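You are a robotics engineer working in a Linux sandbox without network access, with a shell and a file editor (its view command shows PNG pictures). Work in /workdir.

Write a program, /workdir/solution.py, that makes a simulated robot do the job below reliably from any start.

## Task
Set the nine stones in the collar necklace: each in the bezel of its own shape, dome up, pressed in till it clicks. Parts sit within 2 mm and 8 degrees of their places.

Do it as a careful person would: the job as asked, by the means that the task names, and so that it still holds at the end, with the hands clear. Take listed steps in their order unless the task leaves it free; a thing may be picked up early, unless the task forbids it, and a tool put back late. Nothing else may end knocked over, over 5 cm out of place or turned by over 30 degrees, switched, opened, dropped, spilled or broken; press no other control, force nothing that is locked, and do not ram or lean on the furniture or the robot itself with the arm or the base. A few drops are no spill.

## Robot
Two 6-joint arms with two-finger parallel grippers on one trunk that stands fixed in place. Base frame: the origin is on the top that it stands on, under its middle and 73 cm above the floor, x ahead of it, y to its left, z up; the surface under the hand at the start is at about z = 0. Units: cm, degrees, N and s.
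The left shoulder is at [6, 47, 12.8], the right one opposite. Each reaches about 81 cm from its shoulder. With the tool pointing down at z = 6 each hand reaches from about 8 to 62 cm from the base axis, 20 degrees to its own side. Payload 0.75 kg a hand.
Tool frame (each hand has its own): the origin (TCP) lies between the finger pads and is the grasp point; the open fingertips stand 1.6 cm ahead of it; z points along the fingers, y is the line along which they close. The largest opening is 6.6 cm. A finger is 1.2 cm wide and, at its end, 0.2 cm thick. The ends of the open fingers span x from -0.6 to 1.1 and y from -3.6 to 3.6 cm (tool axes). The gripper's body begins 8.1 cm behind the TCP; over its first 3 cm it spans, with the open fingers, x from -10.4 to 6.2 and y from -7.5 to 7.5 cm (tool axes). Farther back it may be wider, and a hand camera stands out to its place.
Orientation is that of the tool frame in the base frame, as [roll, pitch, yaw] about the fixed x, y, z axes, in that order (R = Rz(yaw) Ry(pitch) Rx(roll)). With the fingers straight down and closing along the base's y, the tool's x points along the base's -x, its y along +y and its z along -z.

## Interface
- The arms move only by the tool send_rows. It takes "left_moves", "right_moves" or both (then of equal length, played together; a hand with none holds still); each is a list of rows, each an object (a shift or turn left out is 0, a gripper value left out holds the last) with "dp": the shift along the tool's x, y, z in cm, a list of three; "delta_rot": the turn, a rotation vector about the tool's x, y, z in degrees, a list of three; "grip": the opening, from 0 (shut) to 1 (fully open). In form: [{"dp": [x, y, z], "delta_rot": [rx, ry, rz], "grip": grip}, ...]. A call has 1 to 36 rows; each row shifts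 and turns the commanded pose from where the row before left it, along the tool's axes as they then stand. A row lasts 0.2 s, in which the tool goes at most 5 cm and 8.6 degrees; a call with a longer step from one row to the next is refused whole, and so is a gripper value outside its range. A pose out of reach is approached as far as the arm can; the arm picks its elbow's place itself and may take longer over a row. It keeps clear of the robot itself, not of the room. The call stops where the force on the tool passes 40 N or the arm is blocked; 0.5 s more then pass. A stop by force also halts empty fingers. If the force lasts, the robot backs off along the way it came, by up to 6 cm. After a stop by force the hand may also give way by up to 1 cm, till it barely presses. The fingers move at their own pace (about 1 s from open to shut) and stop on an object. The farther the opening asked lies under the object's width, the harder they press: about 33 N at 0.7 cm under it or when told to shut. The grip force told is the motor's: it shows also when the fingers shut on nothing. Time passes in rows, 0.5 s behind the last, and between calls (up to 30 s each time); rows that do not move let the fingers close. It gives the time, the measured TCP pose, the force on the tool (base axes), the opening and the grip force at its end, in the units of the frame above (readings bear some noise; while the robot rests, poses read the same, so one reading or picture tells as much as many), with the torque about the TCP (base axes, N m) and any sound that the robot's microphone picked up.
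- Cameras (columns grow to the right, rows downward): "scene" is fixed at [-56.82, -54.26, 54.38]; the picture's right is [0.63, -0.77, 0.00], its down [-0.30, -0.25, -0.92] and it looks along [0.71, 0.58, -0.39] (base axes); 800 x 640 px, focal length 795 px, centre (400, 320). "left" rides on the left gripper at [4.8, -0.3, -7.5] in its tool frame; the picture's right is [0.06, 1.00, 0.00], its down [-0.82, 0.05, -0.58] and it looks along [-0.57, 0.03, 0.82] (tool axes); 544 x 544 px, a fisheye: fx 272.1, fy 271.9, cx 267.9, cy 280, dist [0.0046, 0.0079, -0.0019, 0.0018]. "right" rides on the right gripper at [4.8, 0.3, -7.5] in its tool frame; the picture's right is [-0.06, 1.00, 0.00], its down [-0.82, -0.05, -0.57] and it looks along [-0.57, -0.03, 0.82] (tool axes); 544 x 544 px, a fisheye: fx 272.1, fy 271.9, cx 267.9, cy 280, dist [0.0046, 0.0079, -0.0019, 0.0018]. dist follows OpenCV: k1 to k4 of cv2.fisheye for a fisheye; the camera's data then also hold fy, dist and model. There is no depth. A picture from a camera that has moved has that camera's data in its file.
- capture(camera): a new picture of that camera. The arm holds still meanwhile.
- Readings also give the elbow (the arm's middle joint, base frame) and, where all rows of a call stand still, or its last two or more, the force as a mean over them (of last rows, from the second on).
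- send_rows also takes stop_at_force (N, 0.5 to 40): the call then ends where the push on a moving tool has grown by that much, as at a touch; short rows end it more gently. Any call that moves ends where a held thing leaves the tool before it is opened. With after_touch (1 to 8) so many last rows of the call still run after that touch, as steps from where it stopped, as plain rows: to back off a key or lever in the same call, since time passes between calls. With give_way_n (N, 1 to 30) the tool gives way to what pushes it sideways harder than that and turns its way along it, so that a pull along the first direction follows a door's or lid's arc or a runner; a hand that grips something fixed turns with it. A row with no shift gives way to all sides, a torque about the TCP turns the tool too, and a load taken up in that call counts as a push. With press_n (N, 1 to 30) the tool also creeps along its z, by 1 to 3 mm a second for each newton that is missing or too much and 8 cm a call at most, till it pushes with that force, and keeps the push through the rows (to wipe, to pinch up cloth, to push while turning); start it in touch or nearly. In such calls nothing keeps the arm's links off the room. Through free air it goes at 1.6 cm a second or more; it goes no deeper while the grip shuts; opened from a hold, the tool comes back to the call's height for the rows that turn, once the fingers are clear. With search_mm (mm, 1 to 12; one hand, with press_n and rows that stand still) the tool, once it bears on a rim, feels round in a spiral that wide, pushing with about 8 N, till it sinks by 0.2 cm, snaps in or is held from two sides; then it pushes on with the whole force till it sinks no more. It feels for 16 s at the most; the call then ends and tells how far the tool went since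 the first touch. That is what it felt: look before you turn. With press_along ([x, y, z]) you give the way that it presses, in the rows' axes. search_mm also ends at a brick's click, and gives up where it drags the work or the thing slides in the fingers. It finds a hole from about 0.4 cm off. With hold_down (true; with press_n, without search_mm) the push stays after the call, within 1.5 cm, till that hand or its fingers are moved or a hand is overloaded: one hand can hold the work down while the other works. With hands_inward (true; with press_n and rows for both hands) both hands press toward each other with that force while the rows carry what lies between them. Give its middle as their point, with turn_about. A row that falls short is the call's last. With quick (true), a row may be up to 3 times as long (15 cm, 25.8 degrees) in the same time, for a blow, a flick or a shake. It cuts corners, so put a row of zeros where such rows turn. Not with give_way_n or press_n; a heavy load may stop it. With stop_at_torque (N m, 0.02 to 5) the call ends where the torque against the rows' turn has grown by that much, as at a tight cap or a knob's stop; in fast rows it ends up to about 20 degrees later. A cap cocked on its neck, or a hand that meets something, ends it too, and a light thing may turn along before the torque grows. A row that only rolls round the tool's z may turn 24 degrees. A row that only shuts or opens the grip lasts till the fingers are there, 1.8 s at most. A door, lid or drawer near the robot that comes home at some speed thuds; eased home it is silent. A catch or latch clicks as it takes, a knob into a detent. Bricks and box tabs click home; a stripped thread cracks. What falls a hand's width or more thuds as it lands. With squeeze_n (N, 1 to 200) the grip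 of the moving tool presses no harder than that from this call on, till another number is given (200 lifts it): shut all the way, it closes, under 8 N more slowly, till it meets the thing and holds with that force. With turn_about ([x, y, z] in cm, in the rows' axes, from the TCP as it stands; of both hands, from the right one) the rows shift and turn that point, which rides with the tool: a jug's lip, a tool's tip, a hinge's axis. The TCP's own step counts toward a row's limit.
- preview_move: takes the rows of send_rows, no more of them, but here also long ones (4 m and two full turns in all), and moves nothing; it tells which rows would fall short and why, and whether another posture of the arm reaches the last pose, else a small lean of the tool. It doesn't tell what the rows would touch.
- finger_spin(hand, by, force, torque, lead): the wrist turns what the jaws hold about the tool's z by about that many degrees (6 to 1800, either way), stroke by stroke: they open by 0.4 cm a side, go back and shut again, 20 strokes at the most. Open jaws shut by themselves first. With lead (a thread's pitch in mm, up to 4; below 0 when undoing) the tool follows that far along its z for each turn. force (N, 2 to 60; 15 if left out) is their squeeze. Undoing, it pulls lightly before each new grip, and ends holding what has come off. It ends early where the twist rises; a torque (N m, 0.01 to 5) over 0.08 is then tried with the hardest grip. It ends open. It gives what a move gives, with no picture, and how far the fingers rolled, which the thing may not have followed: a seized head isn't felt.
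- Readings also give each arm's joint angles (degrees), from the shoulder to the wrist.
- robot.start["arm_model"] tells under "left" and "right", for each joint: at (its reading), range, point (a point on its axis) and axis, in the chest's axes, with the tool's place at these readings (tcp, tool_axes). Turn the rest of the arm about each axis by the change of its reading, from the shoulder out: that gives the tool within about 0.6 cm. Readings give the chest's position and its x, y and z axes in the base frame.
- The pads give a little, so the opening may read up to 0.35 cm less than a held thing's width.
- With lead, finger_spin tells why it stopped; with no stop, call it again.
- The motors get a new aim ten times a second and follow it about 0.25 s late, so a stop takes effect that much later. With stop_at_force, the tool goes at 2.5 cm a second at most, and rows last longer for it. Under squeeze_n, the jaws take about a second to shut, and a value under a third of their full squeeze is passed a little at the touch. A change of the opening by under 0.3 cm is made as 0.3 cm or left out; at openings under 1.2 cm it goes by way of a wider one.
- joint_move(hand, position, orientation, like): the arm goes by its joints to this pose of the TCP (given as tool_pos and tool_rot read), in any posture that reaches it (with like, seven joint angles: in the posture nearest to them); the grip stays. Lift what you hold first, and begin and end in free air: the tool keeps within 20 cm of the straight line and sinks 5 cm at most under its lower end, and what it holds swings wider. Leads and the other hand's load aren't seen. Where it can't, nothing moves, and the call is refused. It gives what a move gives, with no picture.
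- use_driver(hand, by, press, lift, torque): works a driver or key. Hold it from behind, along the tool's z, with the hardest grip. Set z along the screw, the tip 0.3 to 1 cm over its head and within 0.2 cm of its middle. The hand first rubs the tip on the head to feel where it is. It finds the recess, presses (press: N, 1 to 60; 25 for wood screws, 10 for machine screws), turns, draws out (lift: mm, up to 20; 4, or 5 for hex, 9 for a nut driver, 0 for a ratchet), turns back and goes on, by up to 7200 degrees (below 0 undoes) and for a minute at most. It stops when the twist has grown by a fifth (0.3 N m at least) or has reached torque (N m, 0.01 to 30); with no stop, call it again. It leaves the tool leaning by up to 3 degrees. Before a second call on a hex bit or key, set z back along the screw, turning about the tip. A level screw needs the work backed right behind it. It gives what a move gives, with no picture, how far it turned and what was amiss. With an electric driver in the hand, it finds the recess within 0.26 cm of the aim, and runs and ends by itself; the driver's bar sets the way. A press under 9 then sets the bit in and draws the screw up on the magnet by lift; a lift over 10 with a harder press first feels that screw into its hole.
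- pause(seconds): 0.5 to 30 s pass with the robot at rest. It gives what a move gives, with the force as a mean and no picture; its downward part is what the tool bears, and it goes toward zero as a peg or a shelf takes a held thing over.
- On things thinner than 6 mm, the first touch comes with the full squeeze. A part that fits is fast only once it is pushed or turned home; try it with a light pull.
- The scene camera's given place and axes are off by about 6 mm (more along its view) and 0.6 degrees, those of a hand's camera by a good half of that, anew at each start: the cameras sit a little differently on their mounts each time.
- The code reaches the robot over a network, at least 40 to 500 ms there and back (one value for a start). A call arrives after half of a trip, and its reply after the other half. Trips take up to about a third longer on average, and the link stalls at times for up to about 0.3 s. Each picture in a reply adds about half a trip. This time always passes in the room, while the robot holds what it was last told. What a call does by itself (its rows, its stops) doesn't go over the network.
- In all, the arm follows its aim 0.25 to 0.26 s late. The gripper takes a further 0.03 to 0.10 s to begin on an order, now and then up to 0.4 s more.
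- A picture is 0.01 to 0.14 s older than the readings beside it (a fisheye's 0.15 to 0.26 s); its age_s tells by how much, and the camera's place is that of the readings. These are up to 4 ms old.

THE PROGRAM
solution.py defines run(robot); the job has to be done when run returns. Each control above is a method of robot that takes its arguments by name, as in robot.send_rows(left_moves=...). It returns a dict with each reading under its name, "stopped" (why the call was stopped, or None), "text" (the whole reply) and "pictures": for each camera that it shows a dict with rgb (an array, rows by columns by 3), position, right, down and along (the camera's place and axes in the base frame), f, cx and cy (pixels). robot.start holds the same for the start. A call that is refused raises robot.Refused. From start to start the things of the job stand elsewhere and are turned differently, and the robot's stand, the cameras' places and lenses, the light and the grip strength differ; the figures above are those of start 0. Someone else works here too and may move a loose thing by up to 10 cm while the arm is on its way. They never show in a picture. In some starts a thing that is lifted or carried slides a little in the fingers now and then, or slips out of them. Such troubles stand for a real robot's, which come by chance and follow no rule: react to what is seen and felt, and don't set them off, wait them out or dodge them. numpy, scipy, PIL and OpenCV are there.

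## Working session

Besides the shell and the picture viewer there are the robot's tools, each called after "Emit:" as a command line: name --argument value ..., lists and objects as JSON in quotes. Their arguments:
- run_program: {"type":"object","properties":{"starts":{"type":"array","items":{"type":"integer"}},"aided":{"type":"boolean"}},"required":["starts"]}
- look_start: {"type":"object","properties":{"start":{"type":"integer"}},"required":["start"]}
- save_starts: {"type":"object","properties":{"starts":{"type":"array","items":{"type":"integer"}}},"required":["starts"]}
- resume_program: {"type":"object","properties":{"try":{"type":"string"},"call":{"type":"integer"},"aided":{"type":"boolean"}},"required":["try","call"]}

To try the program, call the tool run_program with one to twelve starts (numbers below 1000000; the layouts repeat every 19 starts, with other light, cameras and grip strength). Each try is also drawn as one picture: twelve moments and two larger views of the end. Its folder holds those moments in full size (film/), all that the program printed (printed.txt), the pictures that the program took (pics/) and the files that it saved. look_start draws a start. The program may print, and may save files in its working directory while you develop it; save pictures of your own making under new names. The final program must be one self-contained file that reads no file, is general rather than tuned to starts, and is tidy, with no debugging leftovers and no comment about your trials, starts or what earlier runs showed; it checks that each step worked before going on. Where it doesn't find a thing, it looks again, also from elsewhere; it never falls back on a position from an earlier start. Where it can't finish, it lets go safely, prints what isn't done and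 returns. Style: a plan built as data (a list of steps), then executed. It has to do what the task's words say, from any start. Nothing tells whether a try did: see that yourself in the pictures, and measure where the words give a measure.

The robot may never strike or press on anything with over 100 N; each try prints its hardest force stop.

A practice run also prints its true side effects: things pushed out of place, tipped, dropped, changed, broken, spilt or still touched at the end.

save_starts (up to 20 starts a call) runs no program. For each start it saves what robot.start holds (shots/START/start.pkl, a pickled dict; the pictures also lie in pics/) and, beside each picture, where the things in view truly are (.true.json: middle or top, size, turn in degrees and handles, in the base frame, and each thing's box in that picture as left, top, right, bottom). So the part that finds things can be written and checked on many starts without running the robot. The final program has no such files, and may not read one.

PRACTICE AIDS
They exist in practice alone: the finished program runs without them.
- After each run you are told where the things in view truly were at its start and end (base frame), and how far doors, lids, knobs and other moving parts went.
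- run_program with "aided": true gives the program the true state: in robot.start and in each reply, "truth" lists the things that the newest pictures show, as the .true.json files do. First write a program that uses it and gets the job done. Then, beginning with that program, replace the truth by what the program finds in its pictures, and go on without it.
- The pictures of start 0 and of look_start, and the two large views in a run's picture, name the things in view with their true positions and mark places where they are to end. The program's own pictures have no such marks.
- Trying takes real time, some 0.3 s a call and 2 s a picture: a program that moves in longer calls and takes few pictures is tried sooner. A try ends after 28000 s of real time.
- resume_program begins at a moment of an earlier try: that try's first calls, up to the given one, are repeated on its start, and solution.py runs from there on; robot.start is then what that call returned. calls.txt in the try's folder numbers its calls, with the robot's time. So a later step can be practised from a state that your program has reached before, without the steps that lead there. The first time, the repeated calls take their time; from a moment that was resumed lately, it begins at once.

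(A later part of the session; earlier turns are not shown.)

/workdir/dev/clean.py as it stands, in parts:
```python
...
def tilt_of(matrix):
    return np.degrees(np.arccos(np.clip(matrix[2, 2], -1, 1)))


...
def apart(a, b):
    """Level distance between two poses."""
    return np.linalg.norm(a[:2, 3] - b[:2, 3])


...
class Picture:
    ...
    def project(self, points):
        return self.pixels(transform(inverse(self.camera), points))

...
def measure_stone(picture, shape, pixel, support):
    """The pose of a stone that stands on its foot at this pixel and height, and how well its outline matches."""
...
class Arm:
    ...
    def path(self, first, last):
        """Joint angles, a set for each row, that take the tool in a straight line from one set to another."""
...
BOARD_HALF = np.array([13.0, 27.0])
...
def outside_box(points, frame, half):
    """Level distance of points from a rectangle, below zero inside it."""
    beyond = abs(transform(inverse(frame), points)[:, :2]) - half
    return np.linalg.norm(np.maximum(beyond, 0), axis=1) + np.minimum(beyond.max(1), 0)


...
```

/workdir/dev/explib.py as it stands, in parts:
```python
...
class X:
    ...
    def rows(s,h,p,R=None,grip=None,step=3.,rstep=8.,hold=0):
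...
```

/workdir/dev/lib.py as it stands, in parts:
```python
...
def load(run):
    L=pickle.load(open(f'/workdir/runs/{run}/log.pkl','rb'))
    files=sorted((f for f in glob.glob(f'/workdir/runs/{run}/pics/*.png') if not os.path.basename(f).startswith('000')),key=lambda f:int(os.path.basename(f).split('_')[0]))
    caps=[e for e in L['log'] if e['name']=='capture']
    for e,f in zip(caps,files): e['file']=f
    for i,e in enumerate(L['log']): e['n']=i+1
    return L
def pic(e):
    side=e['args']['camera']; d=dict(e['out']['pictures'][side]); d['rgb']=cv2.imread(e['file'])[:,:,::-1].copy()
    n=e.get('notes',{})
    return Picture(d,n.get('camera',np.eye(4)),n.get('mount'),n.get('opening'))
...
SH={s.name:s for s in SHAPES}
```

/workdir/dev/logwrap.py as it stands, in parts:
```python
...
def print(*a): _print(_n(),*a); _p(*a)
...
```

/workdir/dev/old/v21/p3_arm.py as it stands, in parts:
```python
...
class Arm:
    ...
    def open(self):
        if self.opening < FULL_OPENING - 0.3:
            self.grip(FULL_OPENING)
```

```bash
cd /workdir && cat dev/lib.py dev/logwrap.py dev/build.sh dev/ed.py; ls runs | tail -60
```

```text
import pickle,sys,glob,os,json,numpy as np
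exec(''.join(open('/workdir/dev/'+f).read() for f in ('p1_geometry.py','p2_vision.py','p3_arm.py','p4_job.py')))
np.set_printoptions(precision=2,suppress=True,linewidth=200)
def load(run):
    L=pickle.load(open(f'/workdir/runs/{run}/log.pkl','rb'))
    files=sorted((f for f in glob.glob(f'/workdir/runs/{run}/pics/*.png') if not os.path.basename(f).startswith('000')),key=lambda f:int(os.path.basename(f).split('_')[0]))
    caps=[e for e in L['log'] if e['name']=='capture']
    for e,f in zip(caps,files): e['file']=f
    for i,e in enumerate(L['log']): e['n']=i+1
    return L
def pic(e):
    side=e['args']['camera']; d=dict(e['out']['pictures'][side]); d['rgb']=cv2.imread(e['file'])[:,:,::-1].copy()
    n=e.get('notes',{})
    return Picture(d,n.get('camera',np.eye(4)),n.get('mount'),n.get('opening'))
def draw(P,items,centre=None,half=60,scale=6):
    c=np.array(centre if centre is not None else (272,272)); o=np.clip(np.round(c-half),0,544-2*half).astype(int)
    im=cv2.resize(np.uint8(P.rgb[o[1]:o[1]+2*half,o[0]:o[0]+2*half,::-1]),None,fx=scale,fy=scale,interpolation=cv2.INTER_CUBIC)
    for px,col,kind in items:
        p=(px-o+.5)*scale-.5
        if kind=='hull': cv2.polylines(im,[np.int32(cv2.convexHull(np.float32(p))*8)],True,col,1,cv2.LINE_AA,3)
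        else:
            for x in p: cv2.circle(im,(int(x[0]),int(x[1])),1,col,-1)
    return im
def grid(ims,cols,out='/workdir/v/m.png'):
    ims=list(ims)
    while len(ims)%cols: ims.append(np.zeros_like(ims[0]))
    cv2.imwrite(out,np.vstack([np.hstack(ims[i:i+cols]) for i in range(0,len(ims),cols)]))
SH={s.name:s for s in SHAPES}


# ---- development wrapper
import pickle as _pickle, time as _time, traceback as _tb
_TRACE=[]
def _p(*a): _TRACE.append(' '.join(str(x) for x in a))
_print=print
def print(*a): _print(_n(),*a); _p(*a)
class _Log:
    def __init__(s,r):
        s._r=r; s.start=r.start; s.Refused=r.Refused; s.log=[]; s.tag=''; s.t0=_time.time(); s.clock=0
    def __getattr__(s,name):
        def f(**k):
            t=_time.time()
            o=getattr(s._r,name)(**k)
            s.clock=o.get('clock',s.clock)
            kept=dict(o)
            if 'clock' in o: s.last=o
            if name=='preview_move': kept.pop('truth',None)
            if 'pictures' in o: kept['pictures']={c:{a:b for a,b in p.items() if a!='rgb'} for c,p in (o['pictures'] or {}).items()}
            s.log.append(dict(name=name,tag=s.tag,args=k,out=kept,wall=_time.time()-t))
            if name=='preview_move':
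                if 'fall short' in o['text']: _p('   #%d preview'%len(s.log),o['text'][:120])
            elif name!='capture':
                extra=[l for l in o['text'].split('\n') if not l.startswith(('clock','left_','right_','chest','left joints','right joints','stops so far'))]
                if extra or o.get('stopped'): _p('   #%d TEXT'%len(s.log),extra,o.get('stopped'))
            return o
        return f
    def note(s,**k):
        if s.log: s.log[-1].setdefault('notes',{}).update(k)
_R=[None]
def _patch(owner,name,after=None,before=None):
    f=getattr(owner,name) if not isinstance(owner,dict) else owner[name]
    def g(*a,**k):
        c=before(*a,**k) if before else None
        r=f(*a,**k)
        if after: after(r,c,*a,**k)
        return r
    if isinstance(owner,dict): owner[name]=g
    else: setattr(owner,name,g)
def _n(): return '#%d t=%.0f'%(len(_R[0].log),_R[0].clock)
def _err(s,hand):
    e=to_twist(s.hand@inverse(hand)); e[:3]=s.hand[:3,3]-hand[:3,3]; return e
def _move_after(r,c,s,hand,*a,**k):
    _R[0].note(hand=s.hand,target=hand,q=s.joints,q0=c[0],goal=c[1],aimq=s.solve(s.aim,s.joints),lag=s.lag.state.copy(),lag0=c[2],touching=k.get('touching',False),side=s.side)
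    _p('  ',_n(),s.side[0],'touch' if k.get('touching') else 'move',hand[:3,3],'%.0f'%yaw_of(hand)+(' lean %.0f'%-np.degrees(np.arcsin(hand[2,0])) if abs(hand[2,0])>.1 else ''),'err',_err(s,hand),'F',np.array(_R[0].last[s.side+'_wrist_force']),'w',s.opening)
_patch(Arm,'move',_move_after,lambda s,hand,*a,**k:(s.joints.copy(),s.without_sticking(s.joints_for(hand)),s.lag.state.copy()))
_patch(Arm,'push',lambda r,c,s,hand,f:_p('  ',_n(),s.side[0],'push',f,'err',_err(s,hand),'F',np.array(_R[0].last.get(s.side+'_mean force') or _R[0].last[s.side+'_wrist_force'])))
_patch(Arm,'grip',lambda r,c,s,o:_p('  ',_n(),s.side[0],'grip %.2f'%o,'moved',s.hand[:3,3]-c[:3,3],'w',s.opening,_R[0].last[s.side+'_gripper_force']),lambda s,*a,**k:s.hand)
_patch(Arm,'calibrate',lambda r,c,s,N,fit:_p('  ',_n(),s.side[0],'calib pts',fit.points,'match %.2f'%fit.match,'pred miss',c),lambda s,N,fit:to_twist(inverse(fit.pose)@inverse(s.hand@inverse(HAND)@s.mount)@N))
_patch(Arm,'measure_mount',lambda r,c,s,d:_p('  ',_n(),s.side[0],'mount',s.mount[:3,3],[(round(float(f.match),2),inverse(f.pose)[:3,3]) for f in s.finger_fits[-1:]]))
def _look_after(r,c,s): _R[0].note(camera=r.camera,mount=s.mount.copy(),opening=s.opening,hand=s.hand,q=s.joints,side=s.side)
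_patch(Arm,'look',_look_after)
def _fs_after(r,c,picture,shape,guess,sigmas,*a):
    if sigmas[0]<1:
        _R[0].log[-1].setdefault('fits',[]).append((shape.name,guess,r.pose,r.match,sigmas))
        _p('  ',_n(),'fit_stone',shape.name,'match %.2f'%r.match,'vs guess',to_twist(inverse(guess)@r.pose),'world',to_twist(picture.camera@r.pose))
_patch(globals(),'fit_stone',_fs_after)
def _ms_after(r,c,picture,shape,*a):
    _R[0].log[-1].setdefault('fits',[]).append((shape.name,None,inverse(picture.camera)@r[0],r[1],None))
    _p('  ',_n(),'measure_stone',shape.name,'match %.2f'%r[1],to_twist(r[0]))
_patch(globals(),'measure_stone',_ms_after)
def _sv_after(r,c,shape,views):
    _R[0].log[-1].setdefault('surveys',[]).append((shape.name,r[0],r[1],[(p.camera,s.pixel,s.outline) for p,s in views]))
    print('survey',shape.name,len(views),'views; middle',transform(r[0],STONE_MIDDLE),'tilt %.0f towards %.0f misfit %.3f'%(tilt_of(r[0]),yaw_of(r[0]@leaning(-90)),r[1]))
_patch(globals(),'survey_stone',_sv_after)
def _step_before(name):
    def f(job,*a):
        o=a[0] if a else None
        _R[0].tag=name
        _p(_n(),'STEP',name,getattr(o,'side',''),*((o.stone.shape.name,o.arm.side,o.stone.pose[:3,3],'bezel',BEZELS.index(o.bezel)) if isinstance(o,Order) else ()))
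    return f
def _step_after(r,c,job,*a):
    o=a[0] if a else None
    _R[0].note(necklace=job.necklace,held=getattr(o,'held',None),empty=[BEZELS.index(b) for b in job.empty])
    if o is None and job.necklace is not None: _p('    necklace',to_twist(job.necklace),'loose',[(s.shape.name[0],s.pose[:3,3].round(1).tolist()) for s in job.loose])
    if isinstance(o,Order) and o.held is not None and _R[0].tag in ('pick_up','pick_up_awkward','carry'): _p('    held',to_twist(o.held))
for _s in _STEPS:
    if hasattr(Job,_s): _patch(Job,_s,_step_after,_step_before(_s))
_run=run
def run(robot):
    np.set_printoptions(precision=2,suppress=True,linewidth=250)
    r=_R[0]=_Log(robot)
    try: _run(r)
    except Exception: _tb.print_exc(file=__import__('sys').stdout)
    finally:
        print('wall',round(_time.time()-r.t0),'in pictures',round(sum(e['wall'] for e in r.log if e['name']=='capture')),'n',sum(e['name']=='capture' for e in r.log),'in moves',round(sum(e['wall'] for e in r.log if e['name']!='capture')),'clock',r.clock)
        open('trace.txt','w').write('\n'.join(_TRACE)+'\n')
        _pickle.dump(dict(start=robot.start,log=r.log),open('log.pkl','wb'))
#!/bin/bash
# build.sh [final | extra.py]
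cd /workdir/dev
cat p1_geometry.py p2_vision.py p3_arm.py p4_job.py > clean.py
cp clean.py ../solution.py
if [ "$1" != final ]; then
  [ -n "$1" ] && cat $1 >> ../solution.py
  echo "_STEPS='find_necklace calibrate find_stones locate survey pick_up pick_up_awkward carry lower_in check_seat set_aside put_down press inspect return_to_bezel'.split()" >> ../solution.py
  cat logwrap.py >> ../solution.py
fi
python3 -m py_compile ../solution.py && wc -l ../solution.py
def edit(f,pairs):
    s=open(f).read()
    for a,b in pairs:
        assert s.count(a)==1,(f,a,s.count(a))
        s=s.replace(a,b)
    open(f,'w').write(s)
016_start3
016_start5
016_start6
016_start7
016_start9
017_start100
017_start101
017_start102
017_start103
017_start104
017_start105
017_start106
017_start107
017_start108
017_start109
017_start110
017_start112
018_start103
019_start18
019_start2
019_start8
020_start1
020_start17
020_start18
020_start3
020_start5
020_start8
021_start1
021_start13
021_start17
021_start18
021_start3
021_start8
022_start10266
022_start11374
022_start12498
022_start13003
022_start2016
022_start3048
022_start4197
022_start5338
022_start6061
022_start7281
022_start8403
022_start9529
023_start114014
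023_start133016
023_start152000
023_start171006
023_start190008
023_start19001
023_start209015
023_start228004
023_start38003
023_start57009
023_start76011
023_start95013
024_start114014
024_start190008
024_start95013
```

```bash
cd /workdir && ls runs/024_start190008 runs/017_start100; cat dev/p1_geometry.py | sed -n 1,231p
```

```text
runs/017_start100:
calls.txt
film
film.png
log.pkl
pics
printed.txt
solution.py
trace.txt

runs/024_start190008:
calls.txt
film
film.png
log.pkl
pics
printed.txt
solution.py
trace.txt
"""Set nine stones in the bezels of a collar necklace.

The necklace's outline serves as the reference: fitted to the hand cameras' pictures, it gives each
arm's true pose, from which the errors of the arm's readings are worked out. A stone is found by its
colour, measured by its outline, gripped by its wall, measured again in the fingers right over its
bezel, lowered in and pressed till it clicks. One that has been moved or has slipped out is looked for
anew and, if it has fallen over, turned upright on the necklace's pad.

The plan is a list of steps, built from what is known; where a step doesn't work, it is built anew.

Lengths are in cm, angles in degrees, forces in N. A pose is a 4 x 4 matrix; a twist is a shift and a
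rotation vector, six numbers.
"""
from collections import Counter
from dataclasses import dataclass, field
from itertools import product

import cv2
import numpy as np
from scipy import linalg, ndimage, optimize
from scipy.interpolate import CubicSpline
from scipy.spatial.transform import Rotation


# ---------------------------------------------------------------------------------------------------
# Poses

def pose(shift=(0, 0, 0), turn=(0, 0, 0)):
    matrix = np.eye(4)
    matrix[:3, :3] = cv2.Rodrigues(np.radians(np.asarray(turn, float)))[0]
    matrix[:3, 3] = shift
    return matrix


def level(shift, yaw=0.0):
    return pose(shift, (0, 0, yaw))


def leaning(angle):
    return pose(turn=(0, angle, 0))


def from_twist(twist):
    return pose(twist[:3], twist[3:])


def to_twist(matrix):
    return np.r_[matrix[:3, 3], Rotation.from_matrix(matrix[:3, :3]).as_rotvec(degrees=True)]


def inverse(matrix):
    return np.linalg.inv(matrix)


def transform(matrix, points):
    return np.asarray(points) @ matrix[:3, :3].T + matrix[:3, 3]


def yaw_of(matrix):
    return np.degrees(np.arctan2(matrix[1, 0], matrix[0, 0]))


def tilt_of(matrix):
    return np.degrees(np.arccos(np.clip(matrix[2, 2], -1, 1)))


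def wrap(angle, period=360.0):
    return (angle + period / 2) % period - period / 2


def raised(matrix, by):
    return pose((0, 0, by)) @ matrix


def at_height(matrix, z):
    return raised(matrix, z - matrix[2, 3])


def apart(a, b):
    """Level distance between two poses."""
    return np.linalg.norm(a[:2, 3] - b[:2, 3])


def unit(vectors):
    return vectors / np.maximum(np.linalg.norm(vectors, axis=-1, keepdims=True), 1e-9)


def across(vectors):
    """Plane vectors, turned clockwise by a right angle."""
    return np.stack([vectors[..., 1], -vectors[..., 0]], -1)


def with_z(xy, z):
    return np.c_[xy, np.broadcast_to(z, len(xy))]


FACE_DOWN = pose(turn=(180, 0, 0))


# ---------------------------------------------------------------------------------------------------
# Shapes of the parts. A stone's frame lies in the middle of its flat foot. The necklace's frame lies
# on the table under the middle of its pad, with x towards the clasp; a set stone has the same axes.

STONE_HEIGHT = 1.4
STONE_MIDDLE = np.array([0, 0, 0.65])
BOARD_TOP, BOARD_RIM, PAD_TOP, PLATE_TOP, BEZEL_RIM, SEAT = 0.9, 1.2, 2.4, 2.58, 2.9, 2.6
PAD_HALF = np.array([10.0, 10.8])
BEZEL_PLAY = 0.045
COLOUR_FRINGE = 0.058  # a stone's colour ends this far inside its true outline


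def circle(count):
    angles = np.arange(count) * 2 * np.pi / count
    return np.c_[np.cos(angles), np.sin(angles)]


def rounded_polygon(sides, apothem, corner):
    angles = (np.arange(sides)[:, None] + 0.5) * 2 * np.pi / sides
    centres = (apothem - corner) / np.cos(np.pi / sides) * np.exp(1j * angles)
    points = (centres + corner * np.exp(1j * (angles + np.linspace(-1, 1, 5) * np.pi / sides))).ravel()
    return np.c_[points.real, points.imag]


def teardrop():
    radii = [1.679, 1.455, 1.245, 1.191, 1.251, 1.409, 1.563, 1.608, 1.598]
    spline = CubicSpline(np.arange(17) * np.pi / 8, radii + radii[-2::-1], bc_type="periodic")
    return circle(48) * spline(np.arange(48) * np.pi / 24)[:, None]


def trace(loop, spacing, corners=None):
    """Points all round a closed polygon, and its normals there. Given other corners, the like points between those."""
    corners = loop if corners is None else corners
    edges = np.roll(loop, -1, 0) - loop
    lengths = np.linalg.norm(edges, axis=1)
    ends = np.r_[0, np.cumsum(lengths)]
    along = np.arange(0, ends[-1], spacing)
    first = np.searchsorted(ends, along, "right") - 1
    share = ((along - ends[first]) / lengths[first])[:, None]
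    normals = across(unit(edges[first]))
    normals *= np.sign(np.sum((loop[first] - loop.mean(0)) * normals, axis=1))[:, None]
    return corners[first] * (1 - share) + np.roll(corners, -1, 0)[first] * share, normals


@dataclass(eq=False)
class Shape:
    name: str
    outline: np.ndarray
    period: float  # the turn after which it looks the same
    wall: tuple  # the heights between which its side shows upright
    hues: tuple
    grip_yaws: range  # directions, in its frame, that the tool's x may take
    grip_x: float = 0.0  # where it is widest
    mesh: np.ndarray = field(init=False)

    def __post_init__(self):
        seen = self.outline - COLOUR_FRINGE * unit(self.outline)
        low, high = self.wall
        rings = [with_z(seen, low)]
        for angle in np.radians([0, 30, 45, 60, 89]):
            z = high + (STONE_HEIGHT - high) * np.sin(angle) ** 1.43
            rings.append(with_z(seen * (0.505 + 0.495 * np.cos(angle) ** 1.43), z))
        self.mesh = np.vstack(rings)

    @property
    def radius(self):
        return np.linalg.norm(self.outline, axis=1).mean()

    @property
    def width(self):
        """Between the fingers that hold it."""
        return np.ptp(self.outline @ level((0, 0, 0), self.grip_yaws[0])[:2, 1])


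TEARDROP = Shape("teardrop", teardrop(), 360, (0.02, 1.13), (155, 198), range(0, 360, 180), -0.45)
OVAL = Shape("oval", circle(48) * [1.25, 0.9], 180, (0.0, 1.11), (-15, 20), range(0, 360, 180))
SQUARE = Shape("square", rounded_polygon(4, 0.9, 0.33), 90, (0.06, 1.13), (208, 242), range(0, 360, 90))
HEXAGON = Shape("hexagonal", rounded_polygon(6, 0.95, 0.09), 60, (0.13, 1.2), (36, 66), range(30, 360, 60))
ROUND = Shape("round", circle(48) * 0.85, 15, (0.15, 1.2), (248, 305), range(0, 360, 15))
SHAPES = (TEARDROP, OVAL, SQUARE, HEXAGON, ROUND)


@dataclass(eq=False)
class Bezel:
    shape: Shape
    x: float
    y: float

    @property
    def seat(self):
        return pose((self.x, self.y, SEAT))


BEZELS = [Bezel(TEARDROP, -5.821, 0.0)] + [
    Bezel(shape, x, side * y)
    for shape, x, y in ((OVAL, -4.663, 3.216), (SQUARE, -2.756, 5.754), (HEXAGON, -0.124, 7.25), (ROUND, 2.762, 7.607))
    for side in (1, -1)]


def plate_edges():
    """The outer and the inner arc of the collar's plate."""
    outer, inner = np.radians(np.linspace(75, 285, 106)), np.radians(np.linspace(85, 275, 76))
    bulge = 1 + 0.013 * np.cos(3 * outer) + 0.003 * np.cos(4 * outer)
    return (np.c_[1.775 + 10.015 * bulge * np.cos(outer), 9.014 * bulge * np.sin(outer)],
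            np.c_[2.537 + 5.84 * np.cos(inner), 6.306 * np.sin(inner)])


def necklace_edges(empty_bezels):
    """Rows of x, y, the direction from light to dark, the height seen from either side, and a weight."""
    parts = []

    def add(xy, to_dark, z_from_light, z_from_dark, weight):
        parts.append(np.c_[xy, to_dark, np.tile([z_from_light, z_from_dark, weight], (len(xy), 1))])

    for arc, side in zip(plate_edges(), (1, -1)):
        add(arc, side * across(unit(np.gradient(arc, axis=0))), PLATE_TOP, 2.51, 1.0)
    for bezel in empty_bezels:
        xy, normals = trace(bezel.shape.outline, 0.2)
        add(xy + BEZEL_PLAY * normals + [bezel.x, bezel.y], -normals, BEZEL_RIM, 2.85, 0.7)
    for normal in np.array([[1, 0], [0, 1], [-1, 0], [0, -1]]):
        xy = (normal + np.linspace(-0.9, 0.9, 40)[:, None] * across(normal)) * PAD_HALF
        add(xy, np.tile(-normal, (len(xy), 1)), 0.77, 2.12, 0.3)
    return np.vstack(parts)


# A finger, in the tool's frame with y counted from its pad: the two corners of its tip, and a point on
# each of the two long edges that the hand's camera sees.
FINGER = np.array([[0.882, 0.005, 1.6], [-0.14, -0.017, 1.6], [1.493, 1.7, -1.795], [-1.799, 0.446, -3.0]])
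FINGERTIP = np.array([0.3, 0.0, 1.6])
FULL_OPENING = 6.6
```

```bash
cd /workdir && cat dev/p3_arm.py; nproc; free -g
```

```text
# ---------------------------------------------------------------------------------------------------
# Arms. The hand's frame lies between the fingertips, with x towards the camera and z up the fingers.

HAND = pose(FINGERTIP) @ FACE_DOWN  # in the tool's frame
MOVING_JOINTS = [0, 1, 3, 4, 5, 6]  # of the seven that are read
STIFFNESS = np.array([43, 265, 227, 78, 37, 10.4])  # N m for each radian that a joint is held off its aim
ELBOW_WEIGHT, HAND_WEIGHT = 5.5, 8.7
FRICTION = np.array([0.28, 0.12, 0.12, 0, 0, 0])  # how far a joint trails its aim
LOAD_FRICTION = np.array([0, 0.48, 0.48, 0, 0, 0])  # and by what share of its sag besides
STICKING = np.array([0.05, 0.05, 0.06, 0, 0, 0])  # a joint doesn't follow a smaller step
SCATTER = np.array([0.06, 0.13, 0.17, 0.1, 0.18, 0.22])  # of where a joint comes to rest
# What the readings may be off by: the six joints, the arm's stand and the hand on the wrist.
ERROR_SIGMAS = np.r_[1, 0.7, 1, 3, 3, 3, 3, 3, 1.2, 0.2, 0.2, 4, 0.15, 0.15, 0.15, 0.35, 0.35, 0.35]
SIGHTING_SIGMAS = np.array([0.03, 0.03, 0.04, 0.15, 0.15, 0.15])
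ROW_SHIFT, ROW_TURN, MOST_ROWS = 3.2, 6.5, 36
BODY_MARGIN = 0.6  # kept from where the robot itself would stop the hand
STILL = {"dp": [0, 0, 0]}


class Trouble(Exception):
    """A step did not work."""


def row(start, end):
    step = to_twist(inverse(start) @ end)
    return {"dp": step[:3].tolist(), "delta_rot": step[3:].tolist()}


class Lag:
    """Learns, with a Kalman filter for each joint, by how much more than expected its aim has to lead it:
    at all times, and along the way that it turns."""

    def __init__(self):
        self.state = np.zeros((6, 2))
        self.spread = np.zeros((6, 2, 2))
        self.doubt(0.3)

    def lead(self, way):
        return self.state[:, 0] + way * self.state[:, 1]

    def doubt(self, by):
        self.spread[:, 0, 0] += by ** 2
        self.spread[:, 1, 1] += (0.5 * by * (FRICTION > 0)) ** 2

    def learn(self, step, way, short):
        size = min(abs(step[:5]).max() + 0.2 * abs(step[5]), 50)
        self.doubt(0.025 + 0.003 * size)
        terms = np.c_[np.ones(6), way] * ((way != 0) | (FRICTION == 0))[:, None]
        gain = np.einsum("jab,jb->ja", self.spread, terms)
        variance = np.sum(gain * terms, axis=1) + SCATTER ** 2 + (0.004 * size) ** 2
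        self.state += gain * (np.clip(short, -0.6, 0.6) / variance)[:, None]
        self.spread -= np.einsum("ja,jb,j->jab", gain, gain, 1 / variance)


class Arm:
    """One arm: where its hand truly is, what its camera sees, and moves that allow for its soft joints."""

    def __init__(self, robot, side):
        self.robot, self.side = robot, side
        self.sign = 1 if side == "left" else -1
        start, model = robot.start, robot.start["arm_model"][side]
        chest = pose(start["chest position"])
        chest[:3, :3] = np.transpose(start["chest axes"])
        self.zero = np.array(model["at"])[MOVING_JOINTS]
        self.limits = np.array(model["range"])[MOVING_JOINTS]
        self.pivots = transform(chest, model["point"])[MOVING_JOINTS]
        self.axes = unit(np.array(model["axis"])[MOVING_JOINTS] @ chest[:3, :3].T)
        self.tool = chest @ pose(model["tcp"])
        self.tool[:3, :3] = Rotation.from_matrix(chest[:3, :3] @ np.transpose(model["tool_axes"])).as_matrix()
        self.clicks = 0
        self.read(start)

        self.lag = Lag()
        self.aim = None  # the commanded pose, where it is known
        self.mount = inverse(self.reading) @ camera_pose(start["pictures"][side])
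        self.finger_fits, self.sightings = [], []
        self.errors, self.centre = np.zeros(len(ERROR_SIGMAS)), np.eye(4)

    # Kinematics

    def chain(self, joints):
        """The tool's pose as it is read at these joint angles, and each joint's axis and a point on it."""
        link, axes, pivots = np.eye(4), [], []
        for axis, pivot, angle in zip(self.axes, self.pivots, joints - self.zero):
            axes.append(link[:3, :3] @ axis)
            pivots.append(transform(link, pivot))
            turn = pose(turn=axis * angle)
            turn[:3, 3] = pivot - turn[:3, :3] @ pivot
            link = link @ turn
        return link @ self.tool, np.array(axes), np.array(pivots)

    def tool_and_slopes(self, joints):
        tool, axes, pivots = self.chain(joints)
        return tool, np.c_[np.radians(np.cross(axes, tool[:3, 3] - pivots)), axes].T

    def solve(self, tool, joints):
        """The joint angles, near the given ones, at which the tool is read at this pose."""
        for _ in range(40):
            now, slopes = self.tool_and_slopes(joints)
            miss = np.r_[tool[:3, 3] - now[:3, 3], to_twist(tool @ inverse(now))[3:]]
            step = np.linalg.solve(slopes.T @ slopes + 1e-6 * np.eye(6), slopes.T @ miss)
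            joints = joints + step * 10 / max(abs(step).max(), 10)
            if abs(step).max() < 1e-4:
                break
        return joints

    def ends(self, errors):
        """What comes before and what after the chain of joints, to give the hand's true pose."""
        return self.centre @ from_twist(errors[6:12]) @ inverse(self.centre), from_twist(errors[12:]) @ HAND

    def hand_at(self, joints, errors):
        before, after = self.ends(errors)
        return before @ self.chain(joints + errors[:6])[0] @ after

    def tool_for(self, hand):
        before, after = self.ends(self.errors)
        return inverse(before) @ hand @ inverse(after)

    def joints_for(self, hand):
        joints = self.solve(self.tool_for(hand), self.joints) - self.errors[:6]
        return np.r_[joints[:5], wrap(joints[5])]

    @property
    def hand(self):
        return self.hand_at(self.joints, self.errors)

    def spare_reach(self, hand):
        """How much farther the arm could stretch with its hand at this pose."""
        shoulder, elbow, wrist = self.pivots[[1, 2, 4]]
        there = transform(self.tool_for(hand) @ inverse(self.tool), wrist)
        return np.linalg.norm(elbow - shoulder) + np.linalg.norm(wrist - elbow) - np.linalg.norm(there - shoulder)

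    def reaches(self, hand, spare_turn=2):
        if self.spare_reach(hand) < 0.6:
            return False
        joints = self.joints_for(hand)
        return min(np.min(joints - self.limits[:, 0]), np.min(self.limits[:, 1] - joints)) > spare_turn

    def path(self, first, last):
        """Joint angles, a set for each row, that take the tool in a straight line from one set to another."""
        unrolled = np.r_[np.ones(5), 0]
        start, end = self.chain(first * unrolled)[0], self.chain(last * unrolled)[0]
        shift, turn, roll = end[:3, 3] - start[:3, 3], to_twist(end @ inverse(start))[3:], last[5] - first[5]
        roll_axis = self.chain(first)[1][5]
        size = max(np.linalg.norm(shift) / ROW_SHIFT, np.linalg.norm(turn + roll * roll_axis) / ROW_TURN)
        count = 2 if size < 1 else int(np.ceil(size + 2))
        paces = np.minimum(np.minimum(np.arange(count) + 1, count - np.arange(count)), 3)
        joints, path = first * unrolled, []
        for share in np.cumsum(paces) / paces.sum():
            tool = pose(turn=share * turn) @ start
            tool[:3, 3] = start[:3, 3] + share * shift
            joints = self.solve(tool, joints)
            path.append(joints + (1 - unrolled) * (first[5] + share * roll))
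        return path

    def without_sticking(self, goal):
        """Nearly the same place, reached with no joint making a step that it wouldn't follow."""
        slopes = self.tool_and_slopes(goal)[1] * np.array([1, 1, 0.5, 0.03, 0.03, 0.03])[:, None]
        step = wanted = goal - self.joints
        free = np.ones(6, bool)
        while np.any(small := free & (abs(step) < STICKING)):
            free[np.argmax(small)] = False
            step = np.zeros(6)
            step[free] = np.linalg.lstsq(slopes[:, free], slopes @ wanted, rcond=None)[0]
        return self.joints + step

    def aim_for(self, joints, way=0, force=0):
        """The pose to command, so that the joints, turning this way, rest at these angles and push down."""
        tool, axes, pivots = self.chain(joints)

        def give(point, weight):
            return np.degrees(np.sum(axes * np.cross(point - pivots, (0, 0, -weight)), axis=1) / 100 / STIFFNESS)

        sag = give(pivots[2], ELBOW_WEIGHT) * (np.arange(6) < 2) + give((pivots[4] + tool[:3, 3]) / 2, HAND_WEIGHT)
        lead = way * (FRICTION + LOAD_FRICTION * abs(sag)) + self.lag.lead(way)
        return self.chain(joints - sag + lead + give(tool[:3, 3], force))[0]

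    # Seeing

    @property
    def calibrated(self):
        return len(self.sightings) >= 3 and bool(self.finger_fits)

    def picture(self, data):
        return Picture(data, self.hand @ inverse(HAND) @ self.mount, self.mount, self.opening)

    def look(self):
        return self.picture(self.robot.capture(camera=self.side)["pictures"][self.side])

    def measure_mount(self, data):
        """Works out, from a picture of the open fingers, where the camera sits on the hand."""
        fit = fit_fingers(self.picture(data), self.mount, self.opening)
        if fit.match > 0.5:
            self.finger_fits.append(fit)
            self.mount[:3, 3] = np.average([inverse(fit.pose)[:3, 3] for fit in self.finger_fits], axis=0,
                                           weights=[fit.match ** 12 for fit in self.finger_fits])

    def calibrate(self, necklace, fit):
        """Adds a sighting of the necklace, and works out the readings' errors anew from all of them."""
        if not self.sightings:
            self.centre = necklace
        whiten = inverse(np.linalg.cholesky(fit.spread + np.diag(SIGHTING_SIGMAS ** 2)))
        self.sightings.append((self.joints, necklace, inverse(fit.pose), whiten))

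        def misses(errors):
            rows = [errors / ERROR_SIGMAS]
            for joints, where, camera, weights in self.sightings:
                expected = inverse(self.hand_at(joints, errors) @ inverse(HAND) @ self.mount) @ where
                rows.append(weights @ to_twist(camera @ expected))
            return np.concatenate(rows)

        self.errors = optimize.least_squares(misses, self.errors, loss="soft_l1", f_scale=2, ftol=1e-5).x

    # Moving

    def read(self, reply):
        self.reading = pose(reply[f"{self.side}_tool_pos"])
        self.reading[:3, :3] = Rotation.from_euler("xyz", reply[f"{self.side}_tool_rot"], degrees=True).as_matrix()
        self.joints = self.solve(self.reading, np.array(reply[f"{self.side}_joint angles"])[MOVING_JOINTS])
        self.opening = reply[f"{self.side}_width"]
        self.upward_force = reply[f"{self.side}_wrist_force"][2]
        self.clicks += any(line.startswith("heard") and ("snap" in line or "click" in line)
                           for line in reply.get("text", "").splitlines())

    def send(self, rows):
        aim, self.aim = self.aim, None
        for first in range(0, len(rows), MOST_ROWS):
            reply = self.robot.send_rows(**{f"{self.side}_moves": rows[first:first + MOST_ROWS]})
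            self.read(reply)
            if reply["stopped"] or "out of reach" in reply["text"]:
                raise Trouble(f"the {self.side} arm didn't finish its move ({reply['stopped'] or 'out of reach'})")
        self.aim = aim

    def know_aim(self):
        """Rows count from the commanded pose, which isn't read: where it isn't known, it is set anew."""
        if self.aim is None:
            aim = self.aim_for(self.joints)
            angles = Rotation.from_matrix(aim[:3, :3]).as_euler("xyz", degrees=True)
            try:
                self.read(self.robot.joint_move(hand=self.side, like=np.insert(self.joints, 2, 0).tolist(),
                                                position=aim[:3, 3].tolist(), orientation=angles.tolist()))
                self.aim = aim
            except self.robot.Refused:
                self.aim = self.reading

    def rows_to(self, aim, least=1):
        start, whole = self.aim, to_twist(inverse(self.aim) @ aim)
        count = max(int(max(np.linalg.norm(whole[:3]) / 4.8, np.linalg.norm(whole[3:]) / 8.4)) + 1, least)
        aims = [start @ from_twist(whole * step / count) for step in range(count + 1)]
        self.aim = aim
        return list(map(row, aims, aims[1:]))

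    def clears_body(self, hands):
        """Whether the hand, as wide as it is now, can go through these poses and keep clear of the robot."""
        if not all(map(self.reaches, hands)):
            return False
        self.know_aim()
        corners = [self.joints] + [self.joints_for(hand) for hand in hands]
        aims = [self.aim]
        for joints in (j for leg in zip(corners, corners[1:]) for j in self.path(*leg)[::-4][::-1]):
            aim = self.aim_for(joints)
            to_body = min((self.pivots[0, :2] - aim[:2, 3], -aim[:2, 3]), key=np.linalg.norm)
            aims.append(pose(np.r_[BODY_MARGIN * unit(to_body), 0]) @ aim)
        reply = self.robot.preview_move(**{f"{self.side}_moves": list(map(row, aims, aims[1:]))[:MOST_ROWS]})
        return "fall short" not in reply["text"]

    def move(self, hand, touching=False):
        """Moves the hand to a true pose, and learns from where it comes to rest unless it may touch there."""
        if not self.reaches(hand, spare_turn=0):
            raise Trouble(f"the {self.side} arm doesn't reach {hand[:3, 3].round(1)}")
        self.know_aim()
        start, goal = self.joints, self.without_sticking(self.joints_for(hand))
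        rows, way, last = [], np.zeros(6), start
        for joints in self.path(start, goal):
            moved = abs(joints - last) > 0.9 * STICKING
            way, last = np.where(moved, np.sign(joints - last), way), np.where(moved, joints, last)
            rows += self.rows_to(self.aim_for(joints, way))
        self.send(rows + [STILL] * 2)
        if touching:
            return
        if self.upward_force > 8 and self.hand[2, 3] > hand[2, 3] + 0.3:
            self.move(raised(self.hand, 0.4), touching=True)
            raise Trouble(f"the {self.side} hand came down on something")
        self.lag.learn(goal - start, way, goal - self.joints)

    def miss(self, hand):
        """How far the hand is from a pose, sideways or in height."""
        return max(apart(self.hand, hand), abs(self.hand[2, 3] - hand[2, 3]) / 1.5)

    def come_down(self, hand, within):
        """Reaches a pose exactly: from above, so that no joint has to turn back, and anew if it is missed."""
        for leeway in (1, 1.2, 1.5, 2, 2.5, 3):
            self.move(raised(hand, 0.6))
            self.move(hand)
            if self.miss(hand) < leeway * within:
                return
        raise Trouble(f"the {self.side} hand didn't get to {hand[:3, 3].round(1)}")

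    def push(self, hand, force):
        """Aims so far beyond a pose that the soft joints, held there, push straight down with this force."""
        goal = self.joints_for(hand)
        way = np.sign(self.joints_for(raised(hand, -1)) - goal) * (LOAD_FRICTION > 0) * (force > 0)
        self.know_aim()
        self.send(self.rows_to(self.aim_for(goal, way, force), 4) + [STILL] * 2)

    def grip(self, opening):
        self.send([{"grip": min(opening / FULL_OPENING, 1)}])

    def open_wide(self):
        if self.opening < FULL_OPENING - 0.3:
            self.grip(FULL_OPENING)


2
               total        used        free      shared  buff/cache   available
Mem:               3           0           3           0           0           3
Swap:              0           0           0
```

```bash
cd /workdir && cat > dev/h1.py <<'EOF'
import sys
sys.path.insert(0,'/workdir/dev')
from lib import *
out=[]
for run in sys.argv[2:]:
    try: L=load(run)
    except Exception as ex: print(run,'nolog'); continue
    board=None
    for e in L['log']:
        n=e.get('notes',{})
        if board is None and n.get('necklace') is not None: board=n['necklace']
        if e['name']=='capture' and e['tag']=='locate' and 'camera' in n and e.get('fits'):
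            P=pic(e)
            for name,g,p,m,s in e['fits']:
                if g is not None: continue
                w=P.camera@p
                if w[2,3]>1.5 or apart(w,n['hand'])>4: continue
                px=P.project(w[:3,3]+[0,0,.6])
                r=[measure_stone(P,SH[name],px,z) for z in (0,0.9)]
                d=[outside_box([x[0][:3,3]],board,BOARD_HALF)[0] for x in r]
                out.append((run,e['n'],name,w[2,3],m,r[0][1],r[1][1],d[0],d[1],r[0][0][2,3],r[1][0][2,3],*r[1][0][:2,3]))
pickle.dump(out,open(sys.argv[1],'wb'))
EOF
ls runs/*/log.pkl | sed 's#runs/##; s#/log.pkl##' | tr '\n' ' '
(time python3 dev/h1.py /tmp/h1a.pkl $(cd runs; ls -d 017_* 024_*)) 2>&1 | tail -4 &
(time python3 dev/h1.py /tmp/h1b.pkl $(cd runs; ls -d 016_* 021_*)) 2>&1 | tail -4; wait
```

```text
003_start0 004_start0 005_start26 005_start7 006_start0 013_start0 013_start2 013_start8 015_start0 015_start11 015_start17 015_start2 015_start4 015_start8 016_start1 016_start10 016_start12 016_start13 016_start14 016_start15 016_start16 016_start3 016_start5 016_start6 016_start7 016_start9 017_start100 017_start101 017_start102 017_start103 017_start104 017_start105 017_start106 017_start107 017_start108 017_start109 017_start110 017_start112 019_start18 019_start2 019_start8 020_start1 020_start17 020_start18 020_start3 020_start5 020_start8 021_start1 021_start13 021_start17 021_start18 021_start3 021_start8 024_start114014 024_start190008 024_start95013 
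real	0m13.322s
user	0m13.040s
sys	0m0.172s

real	0m23.499s
user	0m22.982s
sys	0m0.170s
```

```bash
cd /workdir && python3 - <<'EOF'
import pickle,numpy as np
o=pickle.load(open('/tmp/h1a.pkl','rb'))+pickle.load(open('/tmp/h1b.pkl','rb'))
print(len(o))
A=np.array([x[3:] for x in o])
on=A[:,5]<0
for nm,s in (('inside',on),('outside',~on)):
    print(nm,s.sum(),'m0 pct',np.percentile(A[s,2],[0,5,25,50,75,95,100]).round(2),'m9',np.percentile(A[s,3],[0,5,25,50,75,95,100]).round(2),'d',np.percentile(A[s,5],[0,5,50,95,100]).round(1))
print('odd ones')
for x in o:
    inside=x[8]<0
    diff=x[6]-x[5]
    if (inside and diff<0.08) or (not inside and diff>-0.08) or abs(x[8])<1.3 or (x[3]>0.45)!=inside: print(x[:3],np.round(x[3:],2))
EOF
```

```text
91
inside 87 m0 pct [0.51 0.52 0.6  0.69 0.74 0.83 0.9 ] m9 [0.69 0.79 0.93 0.98 1.   1.   1.  ] d [-12.6 -10.8  -6.2  -1.9  -1.6]
outside 4 m0 pct [0.87 0.87 0.89 0.9  0.93 0.99 1.  ] m9 [0.47 0.48 0.51 0.54 0.58 0.64 0.66] d [2.8 2.9 3.4 4.9 5.1]
odd ones
('024_start190008', 63, 'hexagonal') [ 1.000e-02  5.900e-01  5.900e-01  9.600e-01 -7.600e+00 -7.380e+00
  1.000e-02  9.100e-01  2.799e+01 -5.430e+00]
('024_start190008', 93, 'hexagonal') [ 0.    0.66  0.66  0.97 -7.32 -7.39  0.    0.91 27.98 -5.4 ]
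('024_start190008', 131, 'hexagonal') [ 1.000e-02  6.000e-01  6.000e-01  9.600e-01 -7.350e+00 -7.390e+00
  1.000e-02  8.900e-01  2.798e+01 -5.370e+00]
('024_start190008', 169, 'hexagonal') [ 1.000e-02  5.800e-01  5.800e-01  9.900e-01 -7.340e+00 -7.410e+00
  1.000e-02  9.000e-01  2.796e+01 -5.360e+00]
('024_start190008', 199, 'hexagonal') [ 1.000e-02  5.300e-01  5.300e-01  1.000e+00 -7.320e+00 -7.380e+00
  1.000e-02  8.900e-01  2.799e+01 -5.380e+00]
('024_start190008', 229, 'hexagonal') [ 2.000e-02  5.900e-01  5.900e-01  9.300e-01 -7.510e+00 -7.420e+00
  2.000e-02  8.900e-01  2.795e+01 -5.380e+00]
('024_start190008', 259, 'hexagonal') [ 1.00e-02  5.70e-01  5.70e-01  9.20e-01 -7.33e+00 -7.37e+00  1.00e-02
  8.90e-01  2.80e+01 -5.36e+00]
('024_start95013', 71, 'oval') [  0.88   0.87   0.79   0.87 -10.11 -10.39   0.03   0.88  21.21 -19.68]
('024_start95013', 112, 'square') [ 3.000e-02  6.900e-01  6.900e-01  9.300e-01 -2.160e+00 -1.870e+00
  3.000e-02  8.800e-01  3.496e+01 -1.981e+01]
('024_start95013', 462, 'round') [ 0.89  0.78  0.77  0.78 -9.72 -9.99  0.    0.89 25.84  7.79]
('021_start13', 452, 'round') [ 8.900e-01  7.600e-01  7.900e-01  7.600e-01 -9.700e+00 -9.970e+00
  1.000e-02  8.900e-01  2.577e+01  7.810e+00]
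('021_start17', 134, 'round') [ 8.900e-01  7.900e-01  7.600e-01  7.900e-01 -4.840e+00 -5.060e+00
  1.000e-02  8.900e-01  1.411e+01 -1.281e+01]
('021_start17', 788, 'round') [ 8.900e-01  7.600e-01  8.500e-01  7.600e-01 -8.070e+00 -7.920e+00
  1.000e-02  8.900e-01  2.699e+01  2.277e+01]
('021_start8', 28, 'square') [ 8.600e-01  8.400e-01  8.700e-01  8.400e-01 -7.080e+00 -7.050e+00
  2.000e-02  8.600e-01  2.785e+01 -1.048e+01]
('021_start8', 106, 'round') [  0.88   0.89   0.83   0.89  -4.86  -5.04   0.02   0.88  15.01 -12.61]
('021_start8', 651, 'round') [ 0.89  0.69  0.9   0.69 -3.75 -4.04  0.    0.89 31.17 24.03]
```

```bash
cd /workdir && python3 - <<'EOF'
import sys,glob,os,pickle
sys.path.insert(0,'/workdir/dev')
from lib import *
for f in sorted(glob.glob('runs/02[014]*/log.pkl')+glob.glob('runs/01[79]*/log.pkl')):
    L=pickle.load(open(f,'rb')); rows=[]
    for e in L['log']:
        for name,p,m,v in e.get('notes',{}).get('surveys',[])+e.get('surveys',[]):
            if tilt_of(p)<10: rows.append('%s%d:%.2f'%(name[0],len(v),p[2,3]))
    if rows: print(f.split('/')[1],' '.join(rows))
EOF
grep -n "STEP\|Setback" runs/024_start190008/trace.txt | sed -n 14,40p | cut -c1-150
```

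```text
020_start1 t4:2.32 h4:2.29
020_start17 o4:2.40 s5:2.35 h5:2.33 s5:2.42 s4:2.43 h5:2.40
020_start18 s5:2.30 s5:0.83 h4:2.31 r5:2.31 h5:2.31 r4:0.72
020_start3 r4:2.37 r4:2.31 s4:1.03 s4:2.29
020_start5 t4:2.31 o4:2.39 s4:2.32 o4:0.86 s4:2.28 s4:2.30 r4:2.30 h5:0.78 h4:2.28 h4:2.28 r4:2.36
020_start8 h4:2.39 s4:2.39 h4:2.32 r4:2.54 r5:2.59 r5:2.32 t4:2.35
021_start1 o4:2.53 s4:2.37 h4:2.27 r5:0.75 o5:0.87 o4:2.49 s5:0.01 h5:0.80 h4:2.31 r4:0.76 r4:2.27
021_start13 t4:2.34 o4:2.35
021_start17 r4:2.35 o4:0.92 o4:2.45 s4:2.37 h4:2.37 r5:0.78 r4:2.39
021_start18 h4:0.81 r4:2.29
021_start3 t4:2.93 o5:2.44 r5:2.27 r4:0.80 o5:0.87 o4:2.43 s4:2.33
021_start8 t4:2.41 o4:2.34 s4:0.80
024_start190008 h5:0.76 h5:0.75 h5:0.76 h5:0.82 h5:0.75 h5:0.76 h4:2.46 h5:0.80
024_start95013 s5:0.70 o5:0.80 s4:0.00
70:#63 t=99 STEP find_stones 
73:#66 t=108 STEP survey  hexagonal right [28.17 -5.22  0.  ] bezel 6
81:#89 t=140 STEP locate  hexagonal right [27.93 -5.37  0.76] bezel 6
84:#93 t=144 STEP pick_up  hexagonal right [28.06 -5.64  0.  ] bezel 6
89:Setback: the right hand came down on something.
93:#103 t=160 STEP survey  hexagonal right [28.06 -5.64  0.  ] bezel 6
102:#127 t=193 STEP locate  hexagonal right [27.93 -5.43  0.75] bezel 6
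105:#131 t=196 STEP pick_up  hexagonal right [28.02 -5.63  0.01] bezel 6
110:Setback: the right hand came down on something.
114:#141 t=212 STEP survey  hexagonal right [28.02 -5.63  0.01] bezel 6
123:#165 t=245 STEP locate  hexagonal right [27.91 -5.4   0.76] bezel 6
126:Setback: the hexagonal stone isn't where it was.
127:#169 t=249 STEP find_stones 
130:#172 t=254 STEP survey  hexagonal right [28.24 -5.07  0.  ] bezel 6
138:#195 t=287 STEP locate  hexagonal right [27.93 -5.47  0.82] bezel 6
141:Setback: the hexagonal stone isn't where it was.
142:#199 t=291 STEP find_stones 
145:#202 t=296 STEP survey  hexagonal right [28.24 -5.07  0.  ] bezel 6
153:#225 t=329 STEP locate  hexagonal right [27.87 -5.42  0.75] bezel 6
156:Setback: the hexagonal stone isn't where it was.
157:#229 t=333 STEP find_stones 
160:#232 t=339 STEP survey  hexagonal right [28.15 -5.11  0.  ] bezel 6
168:#255 t=372 STEP locate  hexagonal right [27.93 -5.46  0.76] bezel 6
171:Setback: the hexagonal stone isn't where it was.
172:#259 t=376 STEP find_stones 
175:#262 t=381 STEP survey  hexagonal right [28.15 -5.09  0.  ] bezel 6
183:Setback: the hexagonal stone lies awkwardly.
```

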